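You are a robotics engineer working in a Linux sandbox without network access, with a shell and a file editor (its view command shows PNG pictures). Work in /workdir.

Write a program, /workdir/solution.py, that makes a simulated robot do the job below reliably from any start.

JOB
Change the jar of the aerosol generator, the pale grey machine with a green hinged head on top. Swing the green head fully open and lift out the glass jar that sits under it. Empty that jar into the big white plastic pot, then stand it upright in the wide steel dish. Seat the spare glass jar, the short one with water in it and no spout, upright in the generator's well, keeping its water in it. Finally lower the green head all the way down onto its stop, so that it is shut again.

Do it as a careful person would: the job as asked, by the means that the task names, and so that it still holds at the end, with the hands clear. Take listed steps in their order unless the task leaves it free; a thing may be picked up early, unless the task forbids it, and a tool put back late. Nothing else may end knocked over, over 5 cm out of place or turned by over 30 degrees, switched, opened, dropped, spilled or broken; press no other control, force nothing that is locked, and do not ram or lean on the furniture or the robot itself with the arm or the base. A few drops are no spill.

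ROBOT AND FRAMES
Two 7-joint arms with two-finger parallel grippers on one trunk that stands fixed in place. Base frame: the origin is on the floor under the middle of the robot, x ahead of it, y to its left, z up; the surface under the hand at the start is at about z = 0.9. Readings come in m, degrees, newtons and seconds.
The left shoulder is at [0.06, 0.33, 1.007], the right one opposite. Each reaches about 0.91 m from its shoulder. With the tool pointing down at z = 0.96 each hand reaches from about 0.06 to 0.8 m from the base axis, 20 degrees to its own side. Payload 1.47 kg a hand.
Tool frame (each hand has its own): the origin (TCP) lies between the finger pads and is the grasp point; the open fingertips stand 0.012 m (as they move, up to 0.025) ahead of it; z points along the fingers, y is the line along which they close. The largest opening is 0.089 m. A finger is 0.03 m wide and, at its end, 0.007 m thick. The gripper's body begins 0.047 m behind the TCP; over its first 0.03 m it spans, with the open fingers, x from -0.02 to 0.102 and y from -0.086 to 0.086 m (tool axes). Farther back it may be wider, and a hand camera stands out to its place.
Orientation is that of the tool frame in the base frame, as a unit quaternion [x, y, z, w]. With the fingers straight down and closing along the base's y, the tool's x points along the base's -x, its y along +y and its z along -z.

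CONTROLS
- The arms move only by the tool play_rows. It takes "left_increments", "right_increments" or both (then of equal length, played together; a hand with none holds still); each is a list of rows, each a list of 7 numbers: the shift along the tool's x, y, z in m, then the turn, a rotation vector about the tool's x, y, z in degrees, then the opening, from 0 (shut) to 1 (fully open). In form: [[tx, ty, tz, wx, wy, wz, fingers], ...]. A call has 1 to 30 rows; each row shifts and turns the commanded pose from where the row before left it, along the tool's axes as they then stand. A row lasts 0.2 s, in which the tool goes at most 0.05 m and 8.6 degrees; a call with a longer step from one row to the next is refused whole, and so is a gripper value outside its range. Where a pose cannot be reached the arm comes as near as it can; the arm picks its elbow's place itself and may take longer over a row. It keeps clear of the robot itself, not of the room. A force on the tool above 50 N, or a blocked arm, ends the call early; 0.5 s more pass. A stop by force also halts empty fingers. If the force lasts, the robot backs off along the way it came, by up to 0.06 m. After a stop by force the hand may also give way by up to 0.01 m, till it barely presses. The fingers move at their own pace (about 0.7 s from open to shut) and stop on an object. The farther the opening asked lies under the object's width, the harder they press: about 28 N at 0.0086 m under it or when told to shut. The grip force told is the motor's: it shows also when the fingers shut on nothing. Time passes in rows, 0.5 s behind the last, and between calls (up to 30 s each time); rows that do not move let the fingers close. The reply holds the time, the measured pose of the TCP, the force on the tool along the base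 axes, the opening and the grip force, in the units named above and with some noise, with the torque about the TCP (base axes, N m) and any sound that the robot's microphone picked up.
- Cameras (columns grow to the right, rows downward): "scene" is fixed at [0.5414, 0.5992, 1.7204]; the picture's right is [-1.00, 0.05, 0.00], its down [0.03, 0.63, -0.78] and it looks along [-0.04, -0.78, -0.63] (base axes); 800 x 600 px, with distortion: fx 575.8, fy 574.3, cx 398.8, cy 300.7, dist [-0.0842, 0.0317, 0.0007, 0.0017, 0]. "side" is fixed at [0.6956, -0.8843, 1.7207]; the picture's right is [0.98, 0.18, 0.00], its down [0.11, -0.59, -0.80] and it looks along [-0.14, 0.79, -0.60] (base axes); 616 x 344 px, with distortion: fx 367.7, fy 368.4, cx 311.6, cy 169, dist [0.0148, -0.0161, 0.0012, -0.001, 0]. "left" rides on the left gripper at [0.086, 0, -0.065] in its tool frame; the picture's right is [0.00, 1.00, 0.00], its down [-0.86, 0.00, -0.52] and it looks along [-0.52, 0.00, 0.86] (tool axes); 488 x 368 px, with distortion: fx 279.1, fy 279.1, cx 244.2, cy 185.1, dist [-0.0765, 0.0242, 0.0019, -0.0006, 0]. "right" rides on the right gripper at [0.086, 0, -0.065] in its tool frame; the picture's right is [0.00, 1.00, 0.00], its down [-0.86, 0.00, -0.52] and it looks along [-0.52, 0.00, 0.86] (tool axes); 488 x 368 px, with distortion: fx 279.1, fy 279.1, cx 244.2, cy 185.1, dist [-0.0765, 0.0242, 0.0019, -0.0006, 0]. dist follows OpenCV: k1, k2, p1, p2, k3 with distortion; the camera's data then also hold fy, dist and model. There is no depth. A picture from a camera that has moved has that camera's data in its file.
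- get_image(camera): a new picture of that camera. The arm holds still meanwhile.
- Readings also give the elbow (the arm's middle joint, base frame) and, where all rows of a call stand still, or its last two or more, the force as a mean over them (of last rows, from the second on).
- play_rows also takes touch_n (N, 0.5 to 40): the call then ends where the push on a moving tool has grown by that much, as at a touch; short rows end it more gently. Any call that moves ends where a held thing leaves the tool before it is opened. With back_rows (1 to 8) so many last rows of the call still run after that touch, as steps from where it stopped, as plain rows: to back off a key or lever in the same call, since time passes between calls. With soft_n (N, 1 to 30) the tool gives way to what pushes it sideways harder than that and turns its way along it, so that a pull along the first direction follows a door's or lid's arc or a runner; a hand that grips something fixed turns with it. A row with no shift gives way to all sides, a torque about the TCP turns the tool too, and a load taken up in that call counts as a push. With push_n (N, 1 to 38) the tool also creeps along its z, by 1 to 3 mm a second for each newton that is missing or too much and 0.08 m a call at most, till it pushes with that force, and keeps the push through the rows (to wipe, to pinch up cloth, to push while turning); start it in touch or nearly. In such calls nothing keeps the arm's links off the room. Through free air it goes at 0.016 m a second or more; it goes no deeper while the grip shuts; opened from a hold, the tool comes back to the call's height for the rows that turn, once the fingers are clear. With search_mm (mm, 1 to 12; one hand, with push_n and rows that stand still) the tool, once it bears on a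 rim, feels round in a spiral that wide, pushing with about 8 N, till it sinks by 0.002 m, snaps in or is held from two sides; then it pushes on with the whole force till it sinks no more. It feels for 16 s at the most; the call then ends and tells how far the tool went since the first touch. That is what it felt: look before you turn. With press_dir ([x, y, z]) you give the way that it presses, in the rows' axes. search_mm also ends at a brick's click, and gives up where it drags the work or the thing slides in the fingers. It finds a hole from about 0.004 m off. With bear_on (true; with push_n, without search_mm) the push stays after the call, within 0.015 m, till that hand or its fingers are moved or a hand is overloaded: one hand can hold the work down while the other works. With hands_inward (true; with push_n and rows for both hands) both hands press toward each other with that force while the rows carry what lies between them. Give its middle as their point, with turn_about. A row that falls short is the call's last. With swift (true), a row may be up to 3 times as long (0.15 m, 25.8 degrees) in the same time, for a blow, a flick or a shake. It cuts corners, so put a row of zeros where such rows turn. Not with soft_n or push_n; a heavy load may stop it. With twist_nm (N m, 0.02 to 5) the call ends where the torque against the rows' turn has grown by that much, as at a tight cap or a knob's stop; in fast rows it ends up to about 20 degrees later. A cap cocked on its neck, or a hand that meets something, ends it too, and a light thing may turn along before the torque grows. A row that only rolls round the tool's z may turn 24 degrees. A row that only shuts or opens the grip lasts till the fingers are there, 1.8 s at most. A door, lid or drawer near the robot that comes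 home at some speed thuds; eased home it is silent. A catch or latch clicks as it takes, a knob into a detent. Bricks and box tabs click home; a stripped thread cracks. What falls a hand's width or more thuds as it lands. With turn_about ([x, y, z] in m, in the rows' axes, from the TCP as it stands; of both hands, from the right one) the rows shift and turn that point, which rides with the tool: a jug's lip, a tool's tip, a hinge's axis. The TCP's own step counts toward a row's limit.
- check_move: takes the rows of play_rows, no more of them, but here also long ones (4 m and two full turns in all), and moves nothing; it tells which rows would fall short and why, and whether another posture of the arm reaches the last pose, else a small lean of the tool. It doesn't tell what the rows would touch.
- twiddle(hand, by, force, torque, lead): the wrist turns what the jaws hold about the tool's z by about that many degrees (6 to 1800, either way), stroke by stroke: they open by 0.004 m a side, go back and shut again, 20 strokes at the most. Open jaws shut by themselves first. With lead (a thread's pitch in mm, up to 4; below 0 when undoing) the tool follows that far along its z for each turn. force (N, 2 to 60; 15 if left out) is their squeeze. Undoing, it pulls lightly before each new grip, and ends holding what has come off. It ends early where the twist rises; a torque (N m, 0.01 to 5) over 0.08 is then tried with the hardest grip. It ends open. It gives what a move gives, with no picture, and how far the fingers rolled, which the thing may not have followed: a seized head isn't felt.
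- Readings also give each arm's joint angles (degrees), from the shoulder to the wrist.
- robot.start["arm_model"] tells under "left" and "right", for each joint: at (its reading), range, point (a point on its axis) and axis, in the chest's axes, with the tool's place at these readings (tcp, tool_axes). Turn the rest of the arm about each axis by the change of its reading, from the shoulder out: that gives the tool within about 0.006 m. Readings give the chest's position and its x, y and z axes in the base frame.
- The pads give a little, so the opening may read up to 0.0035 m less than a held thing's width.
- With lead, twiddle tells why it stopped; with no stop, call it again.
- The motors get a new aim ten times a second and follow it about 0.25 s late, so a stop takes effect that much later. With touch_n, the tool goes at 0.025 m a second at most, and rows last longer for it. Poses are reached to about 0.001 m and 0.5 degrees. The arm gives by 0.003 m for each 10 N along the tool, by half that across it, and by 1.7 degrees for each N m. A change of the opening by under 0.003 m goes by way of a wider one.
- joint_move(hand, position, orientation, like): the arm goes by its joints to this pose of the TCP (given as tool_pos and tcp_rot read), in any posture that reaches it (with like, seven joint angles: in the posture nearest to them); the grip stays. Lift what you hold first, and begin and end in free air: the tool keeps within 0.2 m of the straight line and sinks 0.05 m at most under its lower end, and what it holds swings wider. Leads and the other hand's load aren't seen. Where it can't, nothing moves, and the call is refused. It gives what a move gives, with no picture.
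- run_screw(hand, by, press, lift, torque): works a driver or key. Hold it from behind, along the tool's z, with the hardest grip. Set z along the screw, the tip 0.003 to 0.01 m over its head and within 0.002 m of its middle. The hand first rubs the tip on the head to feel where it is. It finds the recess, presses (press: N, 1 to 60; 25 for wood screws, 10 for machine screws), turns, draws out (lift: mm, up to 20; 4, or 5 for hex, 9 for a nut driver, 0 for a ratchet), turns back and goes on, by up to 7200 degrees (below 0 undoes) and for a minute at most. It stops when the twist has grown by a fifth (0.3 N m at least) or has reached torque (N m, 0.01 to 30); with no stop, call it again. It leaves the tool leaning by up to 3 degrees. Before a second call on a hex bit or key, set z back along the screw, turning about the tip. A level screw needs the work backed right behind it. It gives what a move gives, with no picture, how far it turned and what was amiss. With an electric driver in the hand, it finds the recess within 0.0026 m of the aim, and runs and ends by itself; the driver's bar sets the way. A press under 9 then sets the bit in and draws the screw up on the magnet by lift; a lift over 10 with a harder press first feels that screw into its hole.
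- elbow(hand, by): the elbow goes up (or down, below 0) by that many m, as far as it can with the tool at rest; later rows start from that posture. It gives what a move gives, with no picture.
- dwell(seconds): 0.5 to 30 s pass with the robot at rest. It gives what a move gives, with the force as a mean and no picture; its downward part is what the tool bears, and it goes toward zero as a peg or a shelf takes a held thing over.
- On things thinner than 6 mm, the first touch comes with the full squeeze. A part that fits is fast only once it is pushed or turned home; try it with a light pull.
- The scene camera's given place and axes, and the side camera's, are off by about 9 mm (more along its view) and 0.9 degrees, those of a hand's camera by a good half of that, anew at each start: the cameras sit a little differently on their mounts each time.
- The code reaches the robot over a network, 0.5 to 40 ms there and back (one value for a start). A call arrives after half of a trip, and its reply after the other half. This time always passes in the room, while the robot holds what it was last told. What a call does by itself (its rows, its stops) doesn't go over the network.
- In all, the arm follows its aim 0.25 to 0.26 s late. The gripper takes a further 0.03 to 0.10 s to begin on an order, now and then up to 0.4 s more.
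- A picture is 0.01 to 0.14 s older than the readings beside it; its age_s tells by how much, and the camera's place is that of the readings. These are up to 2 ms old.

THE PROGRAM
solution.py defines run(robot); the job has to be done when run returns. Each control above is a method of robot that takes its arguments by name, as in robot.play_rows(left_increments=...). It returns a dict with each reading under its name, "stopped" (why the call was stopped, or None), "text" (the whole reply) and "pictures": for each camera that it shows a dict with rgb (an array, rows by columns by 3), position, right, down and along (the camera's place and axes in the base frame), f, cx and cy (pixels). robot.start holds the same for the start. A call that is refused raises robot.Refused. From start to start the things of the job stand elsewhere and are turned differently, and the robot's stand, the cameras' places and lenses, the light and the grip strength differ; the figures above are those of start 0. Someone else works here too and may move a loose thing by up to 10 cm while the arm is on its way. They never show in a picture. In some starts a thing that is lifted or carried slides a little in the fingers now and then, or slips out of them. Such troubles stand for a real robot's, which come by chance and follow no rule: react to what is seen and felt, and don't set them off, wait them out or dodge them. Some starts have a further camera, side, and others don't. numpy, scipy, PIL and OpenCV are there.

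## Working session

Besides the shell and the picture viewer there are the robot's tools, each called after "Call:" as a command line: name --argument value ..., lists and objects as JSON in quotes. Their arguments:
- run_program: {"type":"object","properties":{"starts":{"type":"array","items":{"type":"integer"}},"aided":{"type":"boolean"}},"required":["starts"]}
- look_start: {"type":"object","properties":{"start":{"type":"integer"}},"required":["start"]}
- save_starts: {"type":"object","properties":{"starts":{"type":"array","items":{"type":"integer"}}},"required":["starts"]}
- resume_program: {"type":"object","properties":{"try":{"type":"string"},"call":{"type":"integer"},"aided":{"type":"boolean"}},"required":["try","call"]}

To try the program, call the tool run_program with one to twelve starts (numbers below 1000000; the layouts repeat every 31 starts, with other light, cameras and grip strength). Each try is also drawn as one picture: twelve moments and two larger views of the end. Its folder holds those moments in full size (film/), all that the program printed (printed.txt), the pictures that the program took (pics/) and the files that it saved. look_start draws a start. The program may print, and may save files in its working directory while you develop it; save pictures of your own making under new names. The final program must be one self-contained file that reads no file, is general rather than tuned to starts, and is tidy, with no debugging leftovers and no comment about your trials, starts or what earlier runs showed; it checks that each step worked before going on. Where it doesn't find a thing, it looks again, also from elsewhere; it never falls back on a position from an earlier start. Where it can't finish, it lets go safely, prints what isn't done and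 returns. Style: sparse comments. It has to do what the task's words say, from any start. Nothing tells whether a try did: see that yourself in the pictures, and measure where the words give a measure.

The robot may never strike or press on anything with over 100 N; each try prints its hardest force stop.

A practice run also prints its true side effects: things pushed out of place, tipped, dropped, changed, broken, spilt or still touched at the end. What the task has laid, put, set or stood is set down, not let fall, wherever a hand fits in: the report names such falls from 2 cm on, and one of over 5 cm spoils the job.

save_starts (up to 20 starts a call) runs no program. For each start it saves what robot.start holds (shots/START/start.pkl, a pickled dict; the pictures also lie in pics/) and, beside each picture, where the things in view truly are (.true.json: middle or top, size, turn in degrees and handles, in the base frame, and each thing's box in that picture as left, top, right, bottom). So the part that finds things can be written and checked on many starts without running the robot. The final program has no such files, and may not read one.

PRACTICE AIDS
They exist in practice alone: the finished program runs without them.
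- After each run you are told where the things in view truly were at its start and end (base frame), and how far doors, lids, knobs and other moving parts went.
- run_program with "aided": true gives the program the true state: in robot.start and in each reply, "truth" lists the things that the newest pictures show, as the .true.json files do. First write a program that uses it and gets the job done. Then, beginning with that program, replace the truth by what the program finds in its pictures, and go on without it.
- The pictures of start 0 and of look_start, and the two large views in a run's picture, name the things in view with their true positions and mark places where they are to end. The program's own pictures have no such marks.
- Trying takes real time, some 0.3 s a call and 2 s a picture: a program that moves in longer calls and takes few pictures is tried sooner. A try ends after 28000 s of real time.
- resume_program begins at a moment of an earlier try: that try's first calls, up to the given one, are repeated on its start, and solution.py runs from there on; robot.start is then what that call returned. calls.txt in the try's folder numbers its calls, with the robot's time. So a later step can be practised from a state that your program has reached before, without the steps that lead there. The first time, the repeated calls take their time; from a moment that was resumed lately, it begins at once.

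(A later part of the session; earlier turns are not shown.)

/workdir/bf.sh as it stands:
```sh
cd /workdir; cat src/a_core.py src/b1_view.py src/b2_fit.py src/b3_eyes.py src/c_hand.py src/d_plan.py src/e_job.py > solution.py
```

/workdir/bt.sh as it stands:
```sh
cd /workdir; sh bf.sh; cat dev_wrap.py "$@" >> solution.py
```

View /workdir/view/t.png

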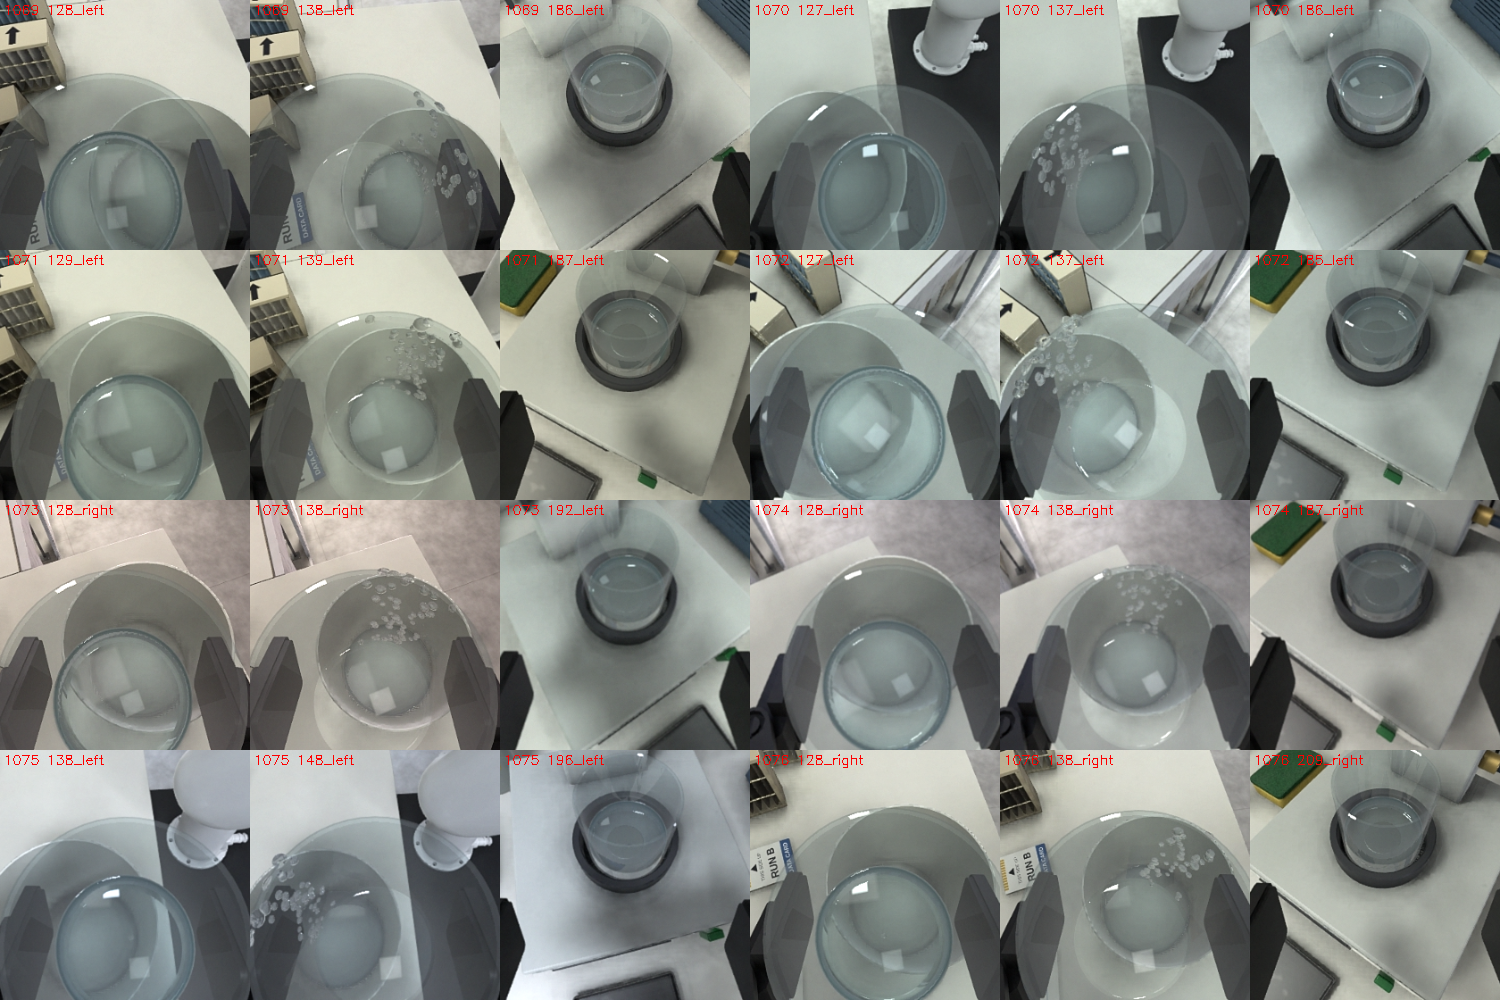

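```bash
cd /workdir && ls runs/071_start1076/pics/*.png | xargs -n1 basename | tr '\n' ' '; echo; ls runs/071_start1075/pics/*.png | xargs -n1 basename | tr '\n' ' '; cat tile.py
```

```text
000_left.png 000_right.png 000_scene.png 000_side.png 013_scene.png 014_side.png 020_left.png 026_left.png 032_left.png 038_left.png 049_right.png 055_right.png 061_right.png 067_right.png 079_right.png 081_right.png 102_right.png 110_right.png 112_right.png 115_right.png 118_right.png 120_right.png 124_right.png 125_scene.png 126_side.png 128_right.png 129_scene.png 130_side.png 138_right.png 139_right.png 143_right.png 144_scene.png 145_side.png 148_right.png 149_scene.png 150_side.png 156_right.png 164_right.png 166_right.png 170_right.png 172_right.png 178_right.png 186_right.png 188_right.png 191_right.png 194_right.png 196_right.png 199_right.png 200_right.png 202_right.png 209_right.png 215_right.png 217_right.png 239_right.png 
000_left.png 000_right.png 000_scene.png 000_side.png 013_scene.png 014_side.png 020_left.png 026_left.png 032_left.png 038_left.png 049_right.png 055_right.png 061_right.png 067_right.png 079_left.png 081_left.png 103_left.png 110_left.png 113_left.png 116_left.png 118_left.png 121_left.png 124_left.png 125_scene.png 126_side.png 128_left.png 129_scene.png 130_side.png 134_left.png 135_scene.png 136_side.png 138_left.png 139_scene.png 140_side.png 148_left.png 149_left.png 152_left.png 153_scene.png 154_side.png 157_left.png 158_scene.png 159_side.png 165_left.png 173_left.png 175_left.png 178_left.png 181_left.png 183_left.png 186_left.png 187_left.png 189_left.png 196_left.png 202_left.png 204_left.png 226_left.png import sys,cv2,numpy as np
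def tile(fs,out,cols=3,w=640):
    ims=[]
    for f in fs:
        im=cv2.imread(f) if isinstance(f,str) else f
        h=int(w*0.755);s=min(w/im.shape[1],h/im.shape[0]);r=cv2.resize(im,None,fx=s,fy=s,interpolation=cv2.INTER_CUBIC if s>1 else cv2.INTER_AREA)
        c=np.zeros((h,w,3),np.uint8);c[:r.shape[0],:r.shape[1]]=r[:h,:w]
        if isinstance(f,str): cv2.putText(c,'/'.join(f.split('/')[-3::2]),(5,16),0,.5,(0,0,255),1)
        ims.append(c)
    while len(ims)%cols: ims.append(np.zeros_like(ims[0]))
    cv2.imwrite(out,np.vstack([np.hstack(ims[k:k+cols]) for k in range(0,len(ims),cols)]))
if __name__=='__main__':
    tile(sys.argv[3:],'/workdir/view/t.png',int(sys.argv[1]),int(sys.argv[2]))
```

```bash
cd /workdir && a=runs/071_start1076/pics; b=runs/071_start1075/pics; python tile.py 4 380 $a/170_right.png $a/172_right.png $a/178_right.png $a/194_right.png $b/124_left.png $b/128_left.png $b/134_left.png $b/138_left.png
```

```text
(no output)
```

View /workdir/view/t.png

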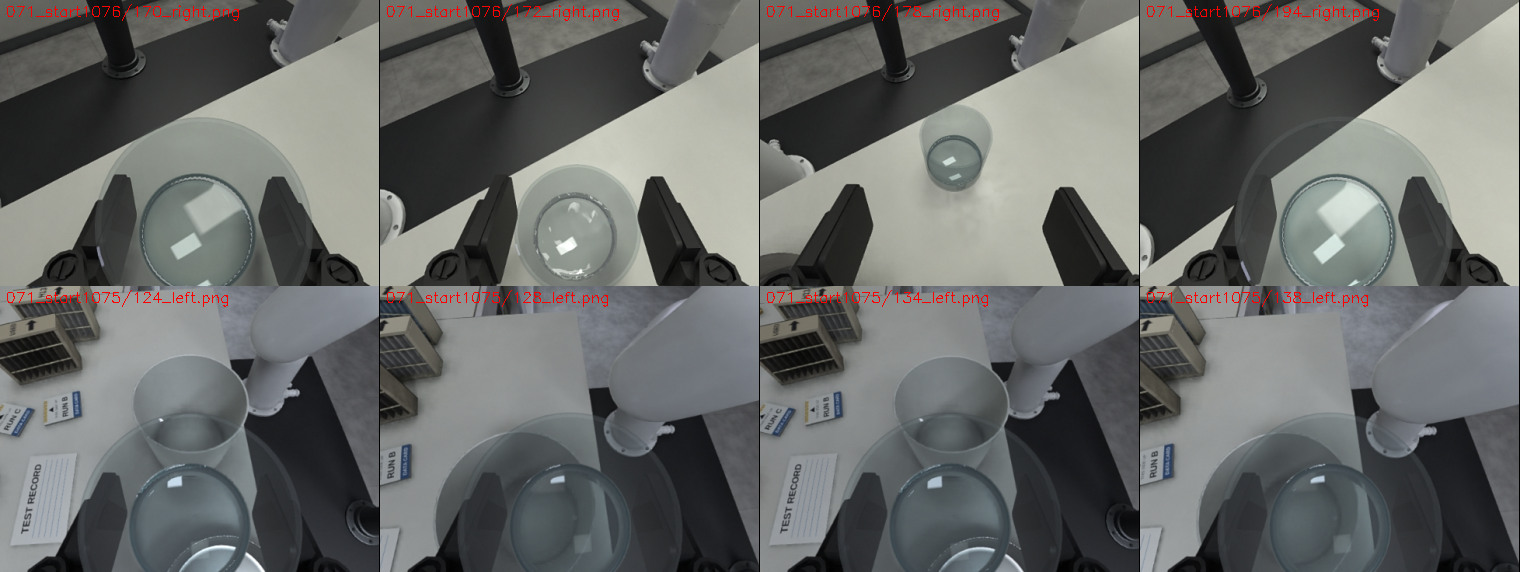

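```bash
cd /workdir; cat dev_noside.py dev_moved.py; cat src/b3_eyes.py; sh bt.sh dev_noside.py
```

```text
_run2=run
def run(robot):
    robot.start['pictures'].pop('side',None);_run2(robot)

_gb=Job.survey
def gb(j):
    first=j.room.clutter is None;_gb(j)
    if not first: return
    rng=np.random.default_rng(int(j.room.feet[POT][0]*1e4))
    for n in (POT,DISH,SPARE):
        for _ in range(200):
            f=j.room.feet[n]+heading(rng.uniform(0,360))*.09
            if j.room.distance((f+UP*.08)[None],(n,))[0]>SIZES[n][0]*.9 and f[0]>j.room.generator.well[0]-.51: j.room.feet[n]=f;print('faked',n,f-j.robot.foot(n));break
Job.survey=gb


# ---------------------------------------------------------------- looking

class Eyes:
    # The support that a thing needs where it is expected, and how many times as much it needs elsewhere.
    SURE = {POT: 0.15, DISH: 0.16, OLD: 0.33, SPARE: 0.33}
    FAIRLY, CLEARLY = 1.15, 1.4
    LOOKALIKE = {OLD: SPARE, SPARE: OLD, POT: DISH, DISH: POT}

    def __init__(self, job):
        self.job, self.room, self.rng = job, job.room, job.rng
        pictures = job.robot.start["pictures"]
        self.mounts = {camera: np.zeros(6) for camera in pictures}
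        self.start_views = [self.view(camera, picture) for camera, picture in pictures.items()]
        self.calibrated = False
        self.axes = dict.fromkeys(SIZES, np.eye(3))

    def view(self, camera, picture):
        hands = {hand.side: (hand.pose, hand.opening) for hand in self.job.hands}
        view = View(camera, picture, self.mounts[camera], hands.get(camera))
        for hand in self.job.hands:
            view.mask_balls(hand.balls())
        return view

    def take(self, camera):
        return self.view(camera, self.job.robot.get_image(camera=camera)["pictures"][camera])

    def take_fixed(self):
        return [self.take(camera) for camera in self.mounts if camera not in SIDES]

    def water(self, name):
        return None if name == OLD and self.job.emptied else WATER_LEVEL

    def spot_generator(self, views):
        middle, fit = max(map(spot_head, views), key=lambda spot: spot[1])
        if fit > 0.35:
            self.room.generator = Generator([middle[0] - PLATE[:, 0].mean(), middle[1], TABLE + WELL_H], 0.0)
        return fit > 0.35

    def locate_generator(self, views):
        middles = [middle for middle, fit in map(spot_head, views) if fit > 0.4]
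        if not middles:
            return False
        gen = self.room.generator
        gen.well[:2] = np.median(middles, 0) - [PLATE[:, 0].mean(), 0]
        gen, (on_head, _) = fit_generator(views, gen, np.array([0.02, 0.02, 0.0001, 5, 3]), (8, 4, 2.5, 2))
        if on_head > 60:
            self.room.generator, self.room.feet[OLD], self.calibrated = gen, gen.well, True
        return on_head > 60

    def survey(self, views, seen_closely):
        """Finds the things of the job and the clutter in pictures from all round; gives what didn't show."""
        room = self.room
        # The pot and the dish partly fit each other's rims, so they are picked as a pair.
        pair = max(product(self.on_table(POT, views), self.on_table(DISH, views)),
                   key=lambda two: two[0][0] + two[1][0] - (np.linalg.norm(two[0][1] - two[1][1]) < 0.1))
        for name, (score, foot) in zip((POT, DISH), pair):
            if score < self.SURE[name] * (self.FAIRLY if name in seen_closely else self.CLEARLY):
                return name
            room.feet[name] = foot
        # The jars look alike, so the one whose place is known has to be accounted for first.
        for name in sorted((OLD, SPARE), key=lambda jar: jar not in room.feet):
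            foot = room.feet.get(name)
            covered = foot is not None and in_well(foot) and room.generator.angle < HEAD_OPEN / 2
            if not (covered or foot is not None and self.near(name, views) or self.anywhere(name, views)):
                return name
        room.set_clutter(clutter_heights(views, room.generator, room.feet))
        return None

    def on_table(self, name, views):
        middle = vec(*self.room.generator.point([-0.25, 0, 0])[:2], TABLE)
        return candidates(name, views, middle, (0.28, 0.66), self.rng, 5, water=self.water(name))

    def credible(self, name, score, foot):
        """Not the place of its lookalike, nor, unless it shows clearly, that of something else."""
        other = self.room.feet.get(self.LOOKALIKE[name])
        if other is not None and np.linalg.norm(foot - other) < 0.05:
            return False
        return (score > 1.8 * self.SURE[name] or self.room.clutter is None
                or self.room.distance((foot + UP * 0.06)[None], (name, "head"))[0] > 0.015)

    def anywhere(self, name, views):
        """Looks for a jar on the table, in the dish and in the well, whose ring hides much of it."""
        feet, water, needed = self.room.feet, self.water(name), self.CLEARLY * self.SURE[name]
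        found = self.on_table(name, views)
        dish, well = feet[DISH] + UP * DISH_FLOOR, self.room.generator.well
        for place, reach, hidden in ((dish, 0.04, 0.0), (well, 0.004, 0.17)):
            score, foot = candidates(name, views, place, (reach, reach), self.rng, 1, water=water)[0]
            found.append((score + hidden, foot))
        found = [(score, foot, np.eye(3)) for score, foot in found if self.credible(name, score, foot)]
        if not any(score > needed + 0.08 or score > needed and in_well(foot) for score, foot, _ in found):
            # With a lean allowed more things fit, so such a fit has to be better.
            fits = [fit_leaning(name, views, foot, self.rng, water) for _, foot, _ in found]
            found += [(score - 0.1, foot, axes) for score, foot, axes in fits]
        for score, foot, axes in sorted(found, key=lambda item: -item[0]):
            if score > needed and axes[2, 2] > np.cos(np.radians(25)):
                feet[name], self.axes[name] = foot, axes
                return True
        return False

    def near(self, name, views):
        """Looks for a thing at and round its last place; not round it in the dish, whose edges resemble a jar's."""
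        sure, look = self.SURE[name], dict(axes=self.axes[name], water=self.water(name))
        best, place = candidates(name, views, self.room.feet[name], (0.004, 0.004), self.rng, 1, **look)[0]
        if best < self.CLEARLY * sure and not self.room.in_dish(name):
            for score, foot in candidates(name, views, self.room.feet[name], (0.12, 0.12), self.rng, **look):
                if score > max(self.FAIRLY * sure, best + 0.04) and self.credible(name, score, foot):
                    best, place = score, foot
        if best > sure:
            self.room.feet[name] = place
        return best > sure

    def find(self, name, hand):
        views = [self.take(hand.side)]
        if hand.grasp:
            self.held(hand, views[0])
            views += self.take_fixed()
        return self.near(name, views)

    def head(self, hand):
        view, gen = self.take(hand.side), self.room.generator
        angle, spread = head_angle(view, gen), np.array([0.0015, 0.0015, 0.0007, 0.4, 3])
        fits = [fit_generator([view], Generator(gen.well, gen.yaw, angle + off), spread, (5, 2.5, 2))
                for off in (0, -4, 4)]
        gen, (on_head, _) = max(fits, key=lambda fit: fit[1][0])
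        if on_head > 15:
            self.room.generator = gen
        return on_head > 15

    def well(self, hand):
        gen = self.room.generator
        gen.well = vec(*gen.well[:2], TABLE + WELL_H)
        spread = np.array([0.003, 0.003, 0.0002, 0.3, 0.1])
        gen, (_, on_ring) = fit_generator([self.take(hand.side)], gen, spread, (5, 2.5, 2))
        if on_ring > 25:
            self.room.generator = gen
        return self.room.generator.well

    def held(self, hand, view=None, standing=False):
        """Sees how the jar sits in the fingers."""
        grasp, rim, _ = fit_held(view or self.take(hand.side), hand.pose, hand.grasp, self.rng, standing)
        if rim > 0.3:
            hand.grasp = grasp

    def shows_water(self, hand):
        return fit_held(self.take(hand.side), hand.pose, hand.grasp, self.rng, False)[2] > 0.55
```

```bash
cd /workdir && sed -i 's/_run2/_run_gaps/g' dev_wrap.py && sh bt.sh dev_noside.py && grep -n "_run2\|_run_gaps" solution.py; python -c "
for n in (292,300,302,305,306,308,310,311): print(n,n%31,end='; ')"
```

```text
1901:_run_gaps=run
1903:    try: _run_gaps(robot)
1906:_run2=run
1908:    robot.start['pictures'].pop('side',None);_run2(robot)
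292 13; 300 21; 302 23; 305 26; 306 27; 308 29; 310 0; 311 1; 
```

Call:
run_program --starts '[292,300,302,305,306,308,310,311]' --aided true

```text
start 292: the program ran to its end; ended at 357 s after 185 calls; force stops 0; side effects: none; picture: runs/072_start292/film.png
truly, at the start (base frame, m): generator head middle [0.724, 0.11, 1.091], turned to -0.0 degrees (shut 0.0, open 100.0); generator jar middle [0.705, 0.11, 1.039], turned -90.0 degrees; waste water pot middle [0.23, -0.03, 0.965], turned 102.0 degrees; steel parts dish middle [0.225, 0.299, 0.921], turned -90.0 degrees; spare jar middle [0.318, 0.125, 0.939], turned -122.0 degrees; well of the generator top [0.705, 0.11, 1.0], turned -90.0 degrees; absolute filter middle [0.495, -0.36, 0.95], turned -86.0 degrees; clogged filter middle [0.52, -0.27, 0.95], turned -77.0 degrees; coarse filter middle [0.515, -0.455, 0.95], turned -99.0 degrees; memory card middle [0.48, -0.18, 0.902], turned -78.0 degrees; fan speed dial middle [0.648, -0.262, 0.962], turned to -120.0 degrees (shut -120.0, open 120.0); memory card middle [0.57, -0.165, 0.902], turned -107.0 degrees
truly, at the end (base frame, m): generator head middle [0.724, 0.11, 1.091], turned to -0.0 degrees (shut 0.0, open 100.0); generator jar middle [0.224, 0.3, 0.953], turned 121.0 degrees; waste water pot middle [0.23, -0.03, 0.965], turned 102.0 degrees; steel parts dish middle [0.225, 0.299, 0.921], turned -90.0 degrees; spare jar middle [0.704, 0.109, 1.039], turned -54.0 degrees; well of the generator top [0.705, 0.11, 1.0], turned -90.0 degrees
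truly, parts that move: generator head turns from 0 (shut) to 100 (open) degrees: -0 at the start, -0 to 100 on the way, -0 at the end; fan speed dial turns from -120 (shut) to 120 (open) degrees: -120 at the start, -120 to -120 on the way, -120 at the end; cleaner spray trigger turns from 0 (shut) to 20 (open) degrees: -0 at the start, -0 to -0 on the way, -0 at the end; generator switch turns from -12 (shut) to 12 (open) degrees: -12 at the start, -12 to -12 on the way, -12 at the end; fan switch turns from -12 (shut) to 12 (open) degrees: -12 at the start, -12 to -12 on the way, -12 at the end
  lower 151 4.1 mm
cpu 59 pics 41
least gaps [(39, 184, 2, ['travel', 'leg', 'move']), (40, 155, 2, ['handle', 'withdraw', 'move'])]

start 300: the program ran to its end; ended at 366 s after 189 calls; force stops 0; side effects: none; picture: runs/072_start300/film.png
truly, at the start (base frame, m): generator head middle [0.724, 0.06, 1.091], turned to -0.0 degrees (shut 0.0, open 100.0); generator jar middle [0.705, 0.06, 1.039], turned -90.0 degrees; waste water pot middle [0.263, -0.147, 0.965], turned 62.0 degrees; steel parts dish middle [0.241, 0.063, 0.921], turned 81.0 degrees; spare jar middle [0.215, 0.263, 0.939], turned 134.0 degrees; well of the generator top [0.705, 0.06, 1.0], turned -90.0 degrees
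truly, at the end (base frame, m): generator head middle [0.724, 0.06, 1.091], turned to -0.0 degrees (shut 0.0, open 100.0); generator jar middle [0.242, 0.062, 0.953], turned 70.0 degrees; waste water pot middle [0.263, -0.147, 0.965], turned 62.0 degrees; steel parts dish middle [0.241, 0.063, 0.921], turned 81.0 degrees; spare jar middle [0.708, 0.059, 1.039], turned -100.0 degrees; well of the generator top [0.705, 0.06, 1.0], turned -90.0 degrees
truly, parts that move: generator head turns from 0 (shut) to 100 (open) degrees: -0 at the start, -0 to 100 on the way, -0 at the end; cleaner spray trigger turns from 0 (shut) to 20 (open) degrees: -0 at the start, -0 to -0 on the way, -0 at the end; lab balance tare button slides from 0 (shut) to 2 (open) mm: -0 at the start, -0 to -0 on the way, -0 at the end; lab balance side door slides from 0 (shut) to 108 (open) mm: 0 at the start, 0 to 0 on the way, 0 at the end; generator switch turns from -12 (shut) to 12 (open) degrees: -12 at the start, -12 to -12 on the way, -12 at the end; lab oven heat dial turns from 0 (shut) to 270 (open) degrees: 0 at the start, 0 to 0 on the way, 0 at the end; lab oven door turns from 0 (shut) to 110 (open) degrees: 0 at the start, 0 to 0 on the way, 0 at the end; fan speed dial turns from -120 (shut) to 120 (open) degrees: -120 at the start, -120 to -120 on the way, -120 at the end
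  lower 123 5.6 mm
cpu 59 pics 41
least gaps [(16, 147, 2, ['seat', 'bring_over_well', 'move']), (34, 151, 2, ['seat', 'bring_over_well', 'move'])]

start 302: the program ran to its end; ended at 355 s after 188 calls; force stops 0; side effects: none; picture: runs/072_start302/film.png
truly, at the start (base frame, m): generator head middle [0.724, 0.16, 1.091], turned to -0.0 degrees (shut 0.0, open 100.0); generator jar middle [0.705, 0.16, 1.039], turned -90.0 degrees; waste water pot middle [0.245, -0.093, 0.965], turned 31.0 degrees; steel parts dish middle [0.348, 0.076, 0.921], turned 180.0 degrees; spare jar middle [0.203, 0.349, 0.939], turned -155.0 degrees; well of the generator top [0.705, 0.16, 1.0], turned -90.0 degrees; absolute filter middle [0.495, -0.31, 0.95], turned -86.0 degrees; coarse filter middle [0.515, -0.405, 0.95], turned -99.0 degrees; clogged filter middle [0.52, -0.22, 0.95], turned -77.0 degrees; memory card middle [0.48, -0.13, 0.902], turned -78.0 degrees; fan speed dial middle [0.648, -0.212, 0.962], turned to -120.0 degrees (shut -120.0, open 120.0)
truly, at the end (base frame, m): generator head middle [0.724, 0.16, 1.091], turned to -0.0 degrees (shut 0.0, open 100.0); generator jar middle [0.347, 0.075, 0.953], turned 132.0 degrees; waste water pot middle [0.245, -0.093, 0.965], turned 31.0 degrees; steel parts dish middle [0.348, 0.076, 0.921], turned 180.0 degrees; spare jar middle [0.706, 0.161, 1.039], turned -82.0 degrees; well of the generator top [0.705, 0.16, 1.0], turned -90.0 degrees
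truly, parts that move: generator head turns from 0 (shut) to 100 (open) degrees: -0 at the start, -0 to 100 on the way, -0 at the end; fan speed dial turns from -120 (shut) to 120 (open) degrees: -120 at the start, -120 to -120 on the way, -120 at the end; cleaner spray trigger turns from 0 (shut) to 20 (open) degrees: -0 at the start, -0 to -0 on the way, -0 at the end; lab balance side door slides from 0 (shut) to 108 (open) mm: 0 at the start, 0 to 0 on the way, 0 at the end; generator switch turns from -12 (shut) to 12 (open) degrees: -12 at the start, -12 to -12 on the way, -12 at the end; fan switch turns from -12 (shut) to 12 (open) degrees: -12 at the start, -12 to -12 on the way, -12 at the end
cpu 60 pics 41
least gaps [(38, 172, 5, ['swing_head', 'move']), (38, 173, 5, ['swing_head', 'set_fingers'])]

start 305: the program ran to its end; ended at 362 s after 188 calls; force stops 0; side effects: none; picture: runs/072_start305/film.png
truly, at the start (base frame, m): generator head middle [0.774, 0.01, 1.091], turned to -0.0 degrees (shut 0.0, open 100.0); generator jar middle [0.755, 0.01, 1.039], turned -90.0 degrees; waste water pot middle [0.354, -0.469, 0.965], turned -67.0 degrees; steel parts dish middle [0.379, -0.125, 0.921], turned 162.0 degrees; spare jar middle [0.258, 0.168, 0.939], turned -38.0 degrees; well of the generator top [0.755, 0.01, 1.0], turned -90.0 degrees
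truly, at the end (base frame, m): generator head middle [0.774, 0.01, 1.091], turned to -0.0 degrees (shut 0.0, open 100.0); generator jar middle [0.38, -0.126, 0.953], turned -118.0 degrees; waste water pot middle [0.354, -0.469, 0.965], turned -67.0 degrees; steel parts dish middle [0.379, -0.125, 0.921], turned 162.0 degrees; spare jar middle [0.755, 0.009, 1.039], turned -107.0 degrees; well of the generator top [0.755, 0.01, 1.0], turned -90.0 degrees
truly, parts that move: generator head turns from 0 (shut) to 100 (open) degrees: -0 at the start, -0 to 100 on the way, -0 at the end; cleaner spray trigger turns from 0 (shut) to 20 (open) degrees: -0 at the start, -0 to -0 on the way, -0 at the end; generator switch turns from -12 (shut) to 12 (open) degrees: -12 at the start, -12 to -12 on the way, -12 at the end; fan speed dial turns from -120 (shut) to 120 (open) degrees: -120 at the start, -120 to -120 on the way, -120 at the end; fan switch turns from -12 (shut) to 12 (open) degrees: -12 at the start, -12 to -12 on the way, -12 at the end; lab balance side door slides from 0 (shut) to 108 (open) mm: 0 at the start, 0 to 0 on the way, 0 at the end; lab balance tare button slides from 0 (shut) to 2 (open) mm: -0 at the start, -0 to -0 on the way, -0 at the end
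cpu 59 pics 41
least gaps [(53, 85, 2, ['park', 'travel', 'raise_elbow']), (59, 188, 2, ['park', 'travel', 'raise_elbow'])]

start 306: the program ran to its end; ended at 333 s after 184 calls; force stops 0; side effects: none; picture: runs/072_start306/film.png
truly, at the start (base frame, m): generator head middle [0.824, 0.11, 1.091], turned to -0.0 degrees (shut 0.0, open 100.0); generator jar middle [0.805, 0.11, 1.039], turned -90.0 degrees; waste water pot middle [0.454, -0.123, 0.965], turned 97.0 degrees; steel parts dish middle [0.359, 0.063, 0.921], turned 164.0 degrees; spare jar middle [0.465, 0.301, 0.939], turned -19.0 degrees; well of the generator top [0.805, 0.11, 1.0], turned -90.0 degrees; absolute filter middle [0.595, -0.36, 0.95], turned -86.0 degrees; clogged filter middle [0.62, -0.27, 0.95], turned -77.0 degrees; coarse filter middle [0.615, -0.455, 0.95], turned -99.0 degrees; memory card middle [0.58, -0.18, 0.902], turned -78.0 degrees
truly, at the end (base frame, m): generator head middle [0.824, 0.11, 1.091], turned to -0.0 degrees (shut 0.0, open 100.0); generator jar middle [0.358, 0.063, 0.953], turned -38.0 degrees; waste water pot middle [0.454, -0.123, 0.965], turned 97.0 degrees; steel parts dish middle [0.359, 0.063, 0.921], turned 164.0 degrees; spare jar middle [0.805, 0.111, 1.039], turned -75.0 degrees; well of the generator top [0.805, 0.11, 1.0], turned -90.0 degrees
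truly, parts that move: generator head turns from 0 (shut) to 100 (open) degrees: -0 at the start, -0 to 100 on the way, -0 at the end; cleaner spray trigger turns from 0 (shut) to 20 (open) degrees: -0 at the start, -0 to -0 on the way, -0 at the end; generator switch turns from -12 (shut) to 12 (open) degrees: -12 at the start, -12 to -12 on the way, -12 at the end; fan speed dial turns from -120 (shut) to 120 (open) degrees: -120 at the start, -120 to -120 on the way, -120 at the end; fan switch turns from -12 (shut) to 12 (open) degrees: -12 at the start, -12 to -12 on the way, -12 at the end; lab balance tare button slides from 0 (shut) to 2 (open) mm: -0 at the start, -0 to -0 on the way, -0 at the end; lab balance side door slides from 0 (shut) to 108 (open) mm: 0 at the start, 0 to 0 on the way, 0 at the end
cpu 49 pics 41
least gaps [(53, 60, 2, ['travel', 'leg', 'move']), (53, 61, 2, ['reach', 'travel', 'raise_elbow'])]

start 308: the program ran to its end; ended at 331 s after 184 calls; force stops 0; side effects: none; picture: runs/072_start308/film.png
truly, at the start (base frame, m): generator head middle [0.824, 0.11, 1.091], turned to -0.0 degrees (shut 0.0, open 100.0); generator jar middle [0.805, 0.11, 1.039], turned -90.0 degrees; waste water pot middle [0.414, -0.163, 0.965], turned -14.0 degrees; steel parts dish middle [0.343, 0.236, 0.921], turned -101.0 degrees; spare jar middle [0.678, 0.295, 0.939], turned 13.0 degrees; well of the generator top [0.805, 0.11, 1.0], turned -90.0 degrees; absolute filter middle [0.595, -0.36, 0.95], turned -86.0 degrees; clogged filter middle [0.62, -0.27, 0.95], turned -77.0 degrees; coarse filter middle [0.615, -0.455, 0.95], turned -99.0 degrees; memory card middle [0.58, -0.18, 0.902], turned -78.0 degrees
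truly, at the end (base frame, m): generator head middle [0.824, 0.11, 1.091], turned to -0.0 degrees (shut 0.0, open 100.0); generator jar middle [0.345, 0.236, 0.953], turned -65.0 degrees; waste water pot middle [0.414, -0.163, 0.965], turned -14.0 degrees; steel parts dish middle [0.343, 0.236, 0.921], turned -101.0 degrees; spare jar middle [0.805, 0.112, 1.039], turned -1.0 degrees; well of the generator top [0.805, 0.11, 1.0], turned -90.0 degrees
truly, parts that move: generator head turns from 0 (shut) to 100 (open) degrees: -0 at the start, -0 to 100 on the way, -0 at the end; cleaner spray trigger turns from 0 (shut) to 20 (open) degrees: -0 at the start, -0 to -0 on the way, -0 at the end; generator switch turns from -12 (shut) to 12 (open) degrees: -12 at the start, -12 to -12 on the way, -12 at the end; fan speed dial turns from -120 (shut) to 120 (open) degrees: -120 at the start, -120 to -120 on the way, -120 at the end; fan switch turns from -12 (shut) to 12 (open) degrees: -12 at the start, -12 to -12 on the way, -12 at the end
cpu 48 pics 41
least gaps [(36, 164, 3, ['swing_head', 'pinch', 'move']), (36, 165, 3, ['swing_head', 'pinch', 'set_fingers'])]

start 310: the program ran to its end; ended at 343 s after 184 calls; force stops 0; side effects: none; picture: runs/072_start310/film.png
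truly, at the start (base frame, m): generator head middle [0.774, -0.09, 1.091], turned to -0.0 degrees (shut 0.0, open 100.0); generator jar middle [0.755, -0.09, 1.039], turned -90.0 degrees; waste water pot middle [0.399, -0.399, 0.965], turned -18.0 degrees; steel parts dish middle [0.34, -0.035, 0.921], turned 130.0 degrees; spare jar middle [0.45, 0.122, 0.939], turned -6.0 degrees; well of the generator top [0.755, -0.09, 1.0], turned -90.0 degrees; beaker middle [0.55, 0.2, 0.947], turned -90.0 degrees; weighing dish middle [0.53, 0.415, 0.912], turned -90.0 degrees; salt pot middle [0.57, 0.31, 0.93], turned -90.0 degrees
truly, at the end (base frame, m): generator head middle [0.774, -0.09, 1.091], turned to -0.0 degrees (shut 0.0, open 100.0); generator jar middle [0.341, -0.034, 0.953], turned -145.0 degrees; waste water pot middle [0.399, -0.399, 0.965], turned -18.0 degrees; steel parts dish middle [0.34, -0.035, 0.921], turned 130.0 degrees; spare jar middle [0.755, -0.091, 1.039], turned -36.0 degrees; well of the generator top [0.755, -0.09, 1.0], turned -90.0 degrees
truly, parts that move: generator head turns from 0 (shut) to 100 (open) degrees: -0 at the start, -0 to 100 on the way, -0 at the end; cleaner spray trigger turns from 0 (shut) to 20 (open) degrees: -0 at the start, -0 to -0 on the way, -0 at the end; generator switch turns from -12 (shut) to 12 (open) degrees: -12 at the start, -12 to -12 on the way, -12 at the end; fan speed dial turns from -120 (shut) to 120 (open) degrees: -120 at the start, -120 to -120 on the way, -120 at the end; fan switch turns from -12 (shut) to 12 (open) degrees: -12 at the start, -12 to -12 on the way, -12 at the end
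cpu 58 pics 41
least gaps [(52, 63, 2, ['swing_head', 'pinch', 'move']), (52, 65, 2, ['swing_head', 'pinch', 'set_fingers'])]

start 311: the program ran to its end; ended at 348 s after 184 calls; force stops 0; side effects: none; picture: runs/072_start311/film.png
truly, at the start (base frame, m): generator head middle [0.774, 0.01, 1.091], turned to -0.0 degrees (shut 0.0, open 100.0); generator jar middle [0.755, 0.01, 1.039], turned -90.0 degrees; waste water pot middle [0.365, -0.466, 0.965], turned -14.0 degrees; steel parts dish middle [0.29, 0.034, 0.921], turned 156.0 degrees; spare jar middle [0.446, 0.395, 0.939], turned 51.0 degrees; well of the generator top [0.755, 0.01, 1.0], turned -90.0 degrees
truly, at the end (base frame, m): generator head middle [0.774, 0.01, 1.091], turned to -0.0 degrees (shut 0.0, open 100.0); generator jar middle [0.29, 0.035, 0.953], turned -41.0 degrees; waste water pot middle [0.365, -0.466, 0.965], turned -14.0 degrees; steel parts dish middle [0.29, 0.034, 0.921], turned 156.0 degrees; spare jar middle [0.756, 0.011, 1.039], turned -16.0 degrees; well of the generator top [0.755, 0.01, 1.0], turned -90.0 degrees
truly, parts that move: generator head turns from 0 (shut) to 100 (open) degrees: -0 at the start, -0 to 100 on the way, -0 at the end; cleaner spray trigger turns from 0 (shut) to 20 (open) degrees: -0 at the start, -0 to -0 on the way, -0 at the end; generator switch turns from -12 (shut) to 12 (open) degrees: -12 at the start, -12 to -12 on the way, -12 at the end; fan speed dial turns from -120 (shut) to 120 (open) degrees: -120 at the start, -120 to -120 on the way, -120 at the end; fan switch turns from -12 (shut) to 12 (open) degrees: -12 at the start, -12 to -12 on the way, -12 at the end; lab balance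 tare button slides from 0 (shut) to 2 (open) mm: -0 at the start, -0 to -0 on the way, -0 at the end; lab balance side door slides from 0 (shut) to 108 (open) mm: 0 at the start, 0 to 0 on the way, 0 at the end
cpu 59 pics 41
least gaps [(52, 184, 2, ['park', 'travel', 'raise_elbow']), (61, 58, 2, ['travel', 'leg', 'move'])]
```

```bash
cd /workdir; grep -h -i "hardest" runs/072*/printed.txt; sh bt.sh dev_noside.py dev_moved.py; python -c "
for n in (312,314,316,317,318,319,320,322): print(n,n%31,end='; ')"
```

```text
312 2; 314 4; 316 6; 317 7; 318 8; 319 9; 320 10; 322 12; 
```

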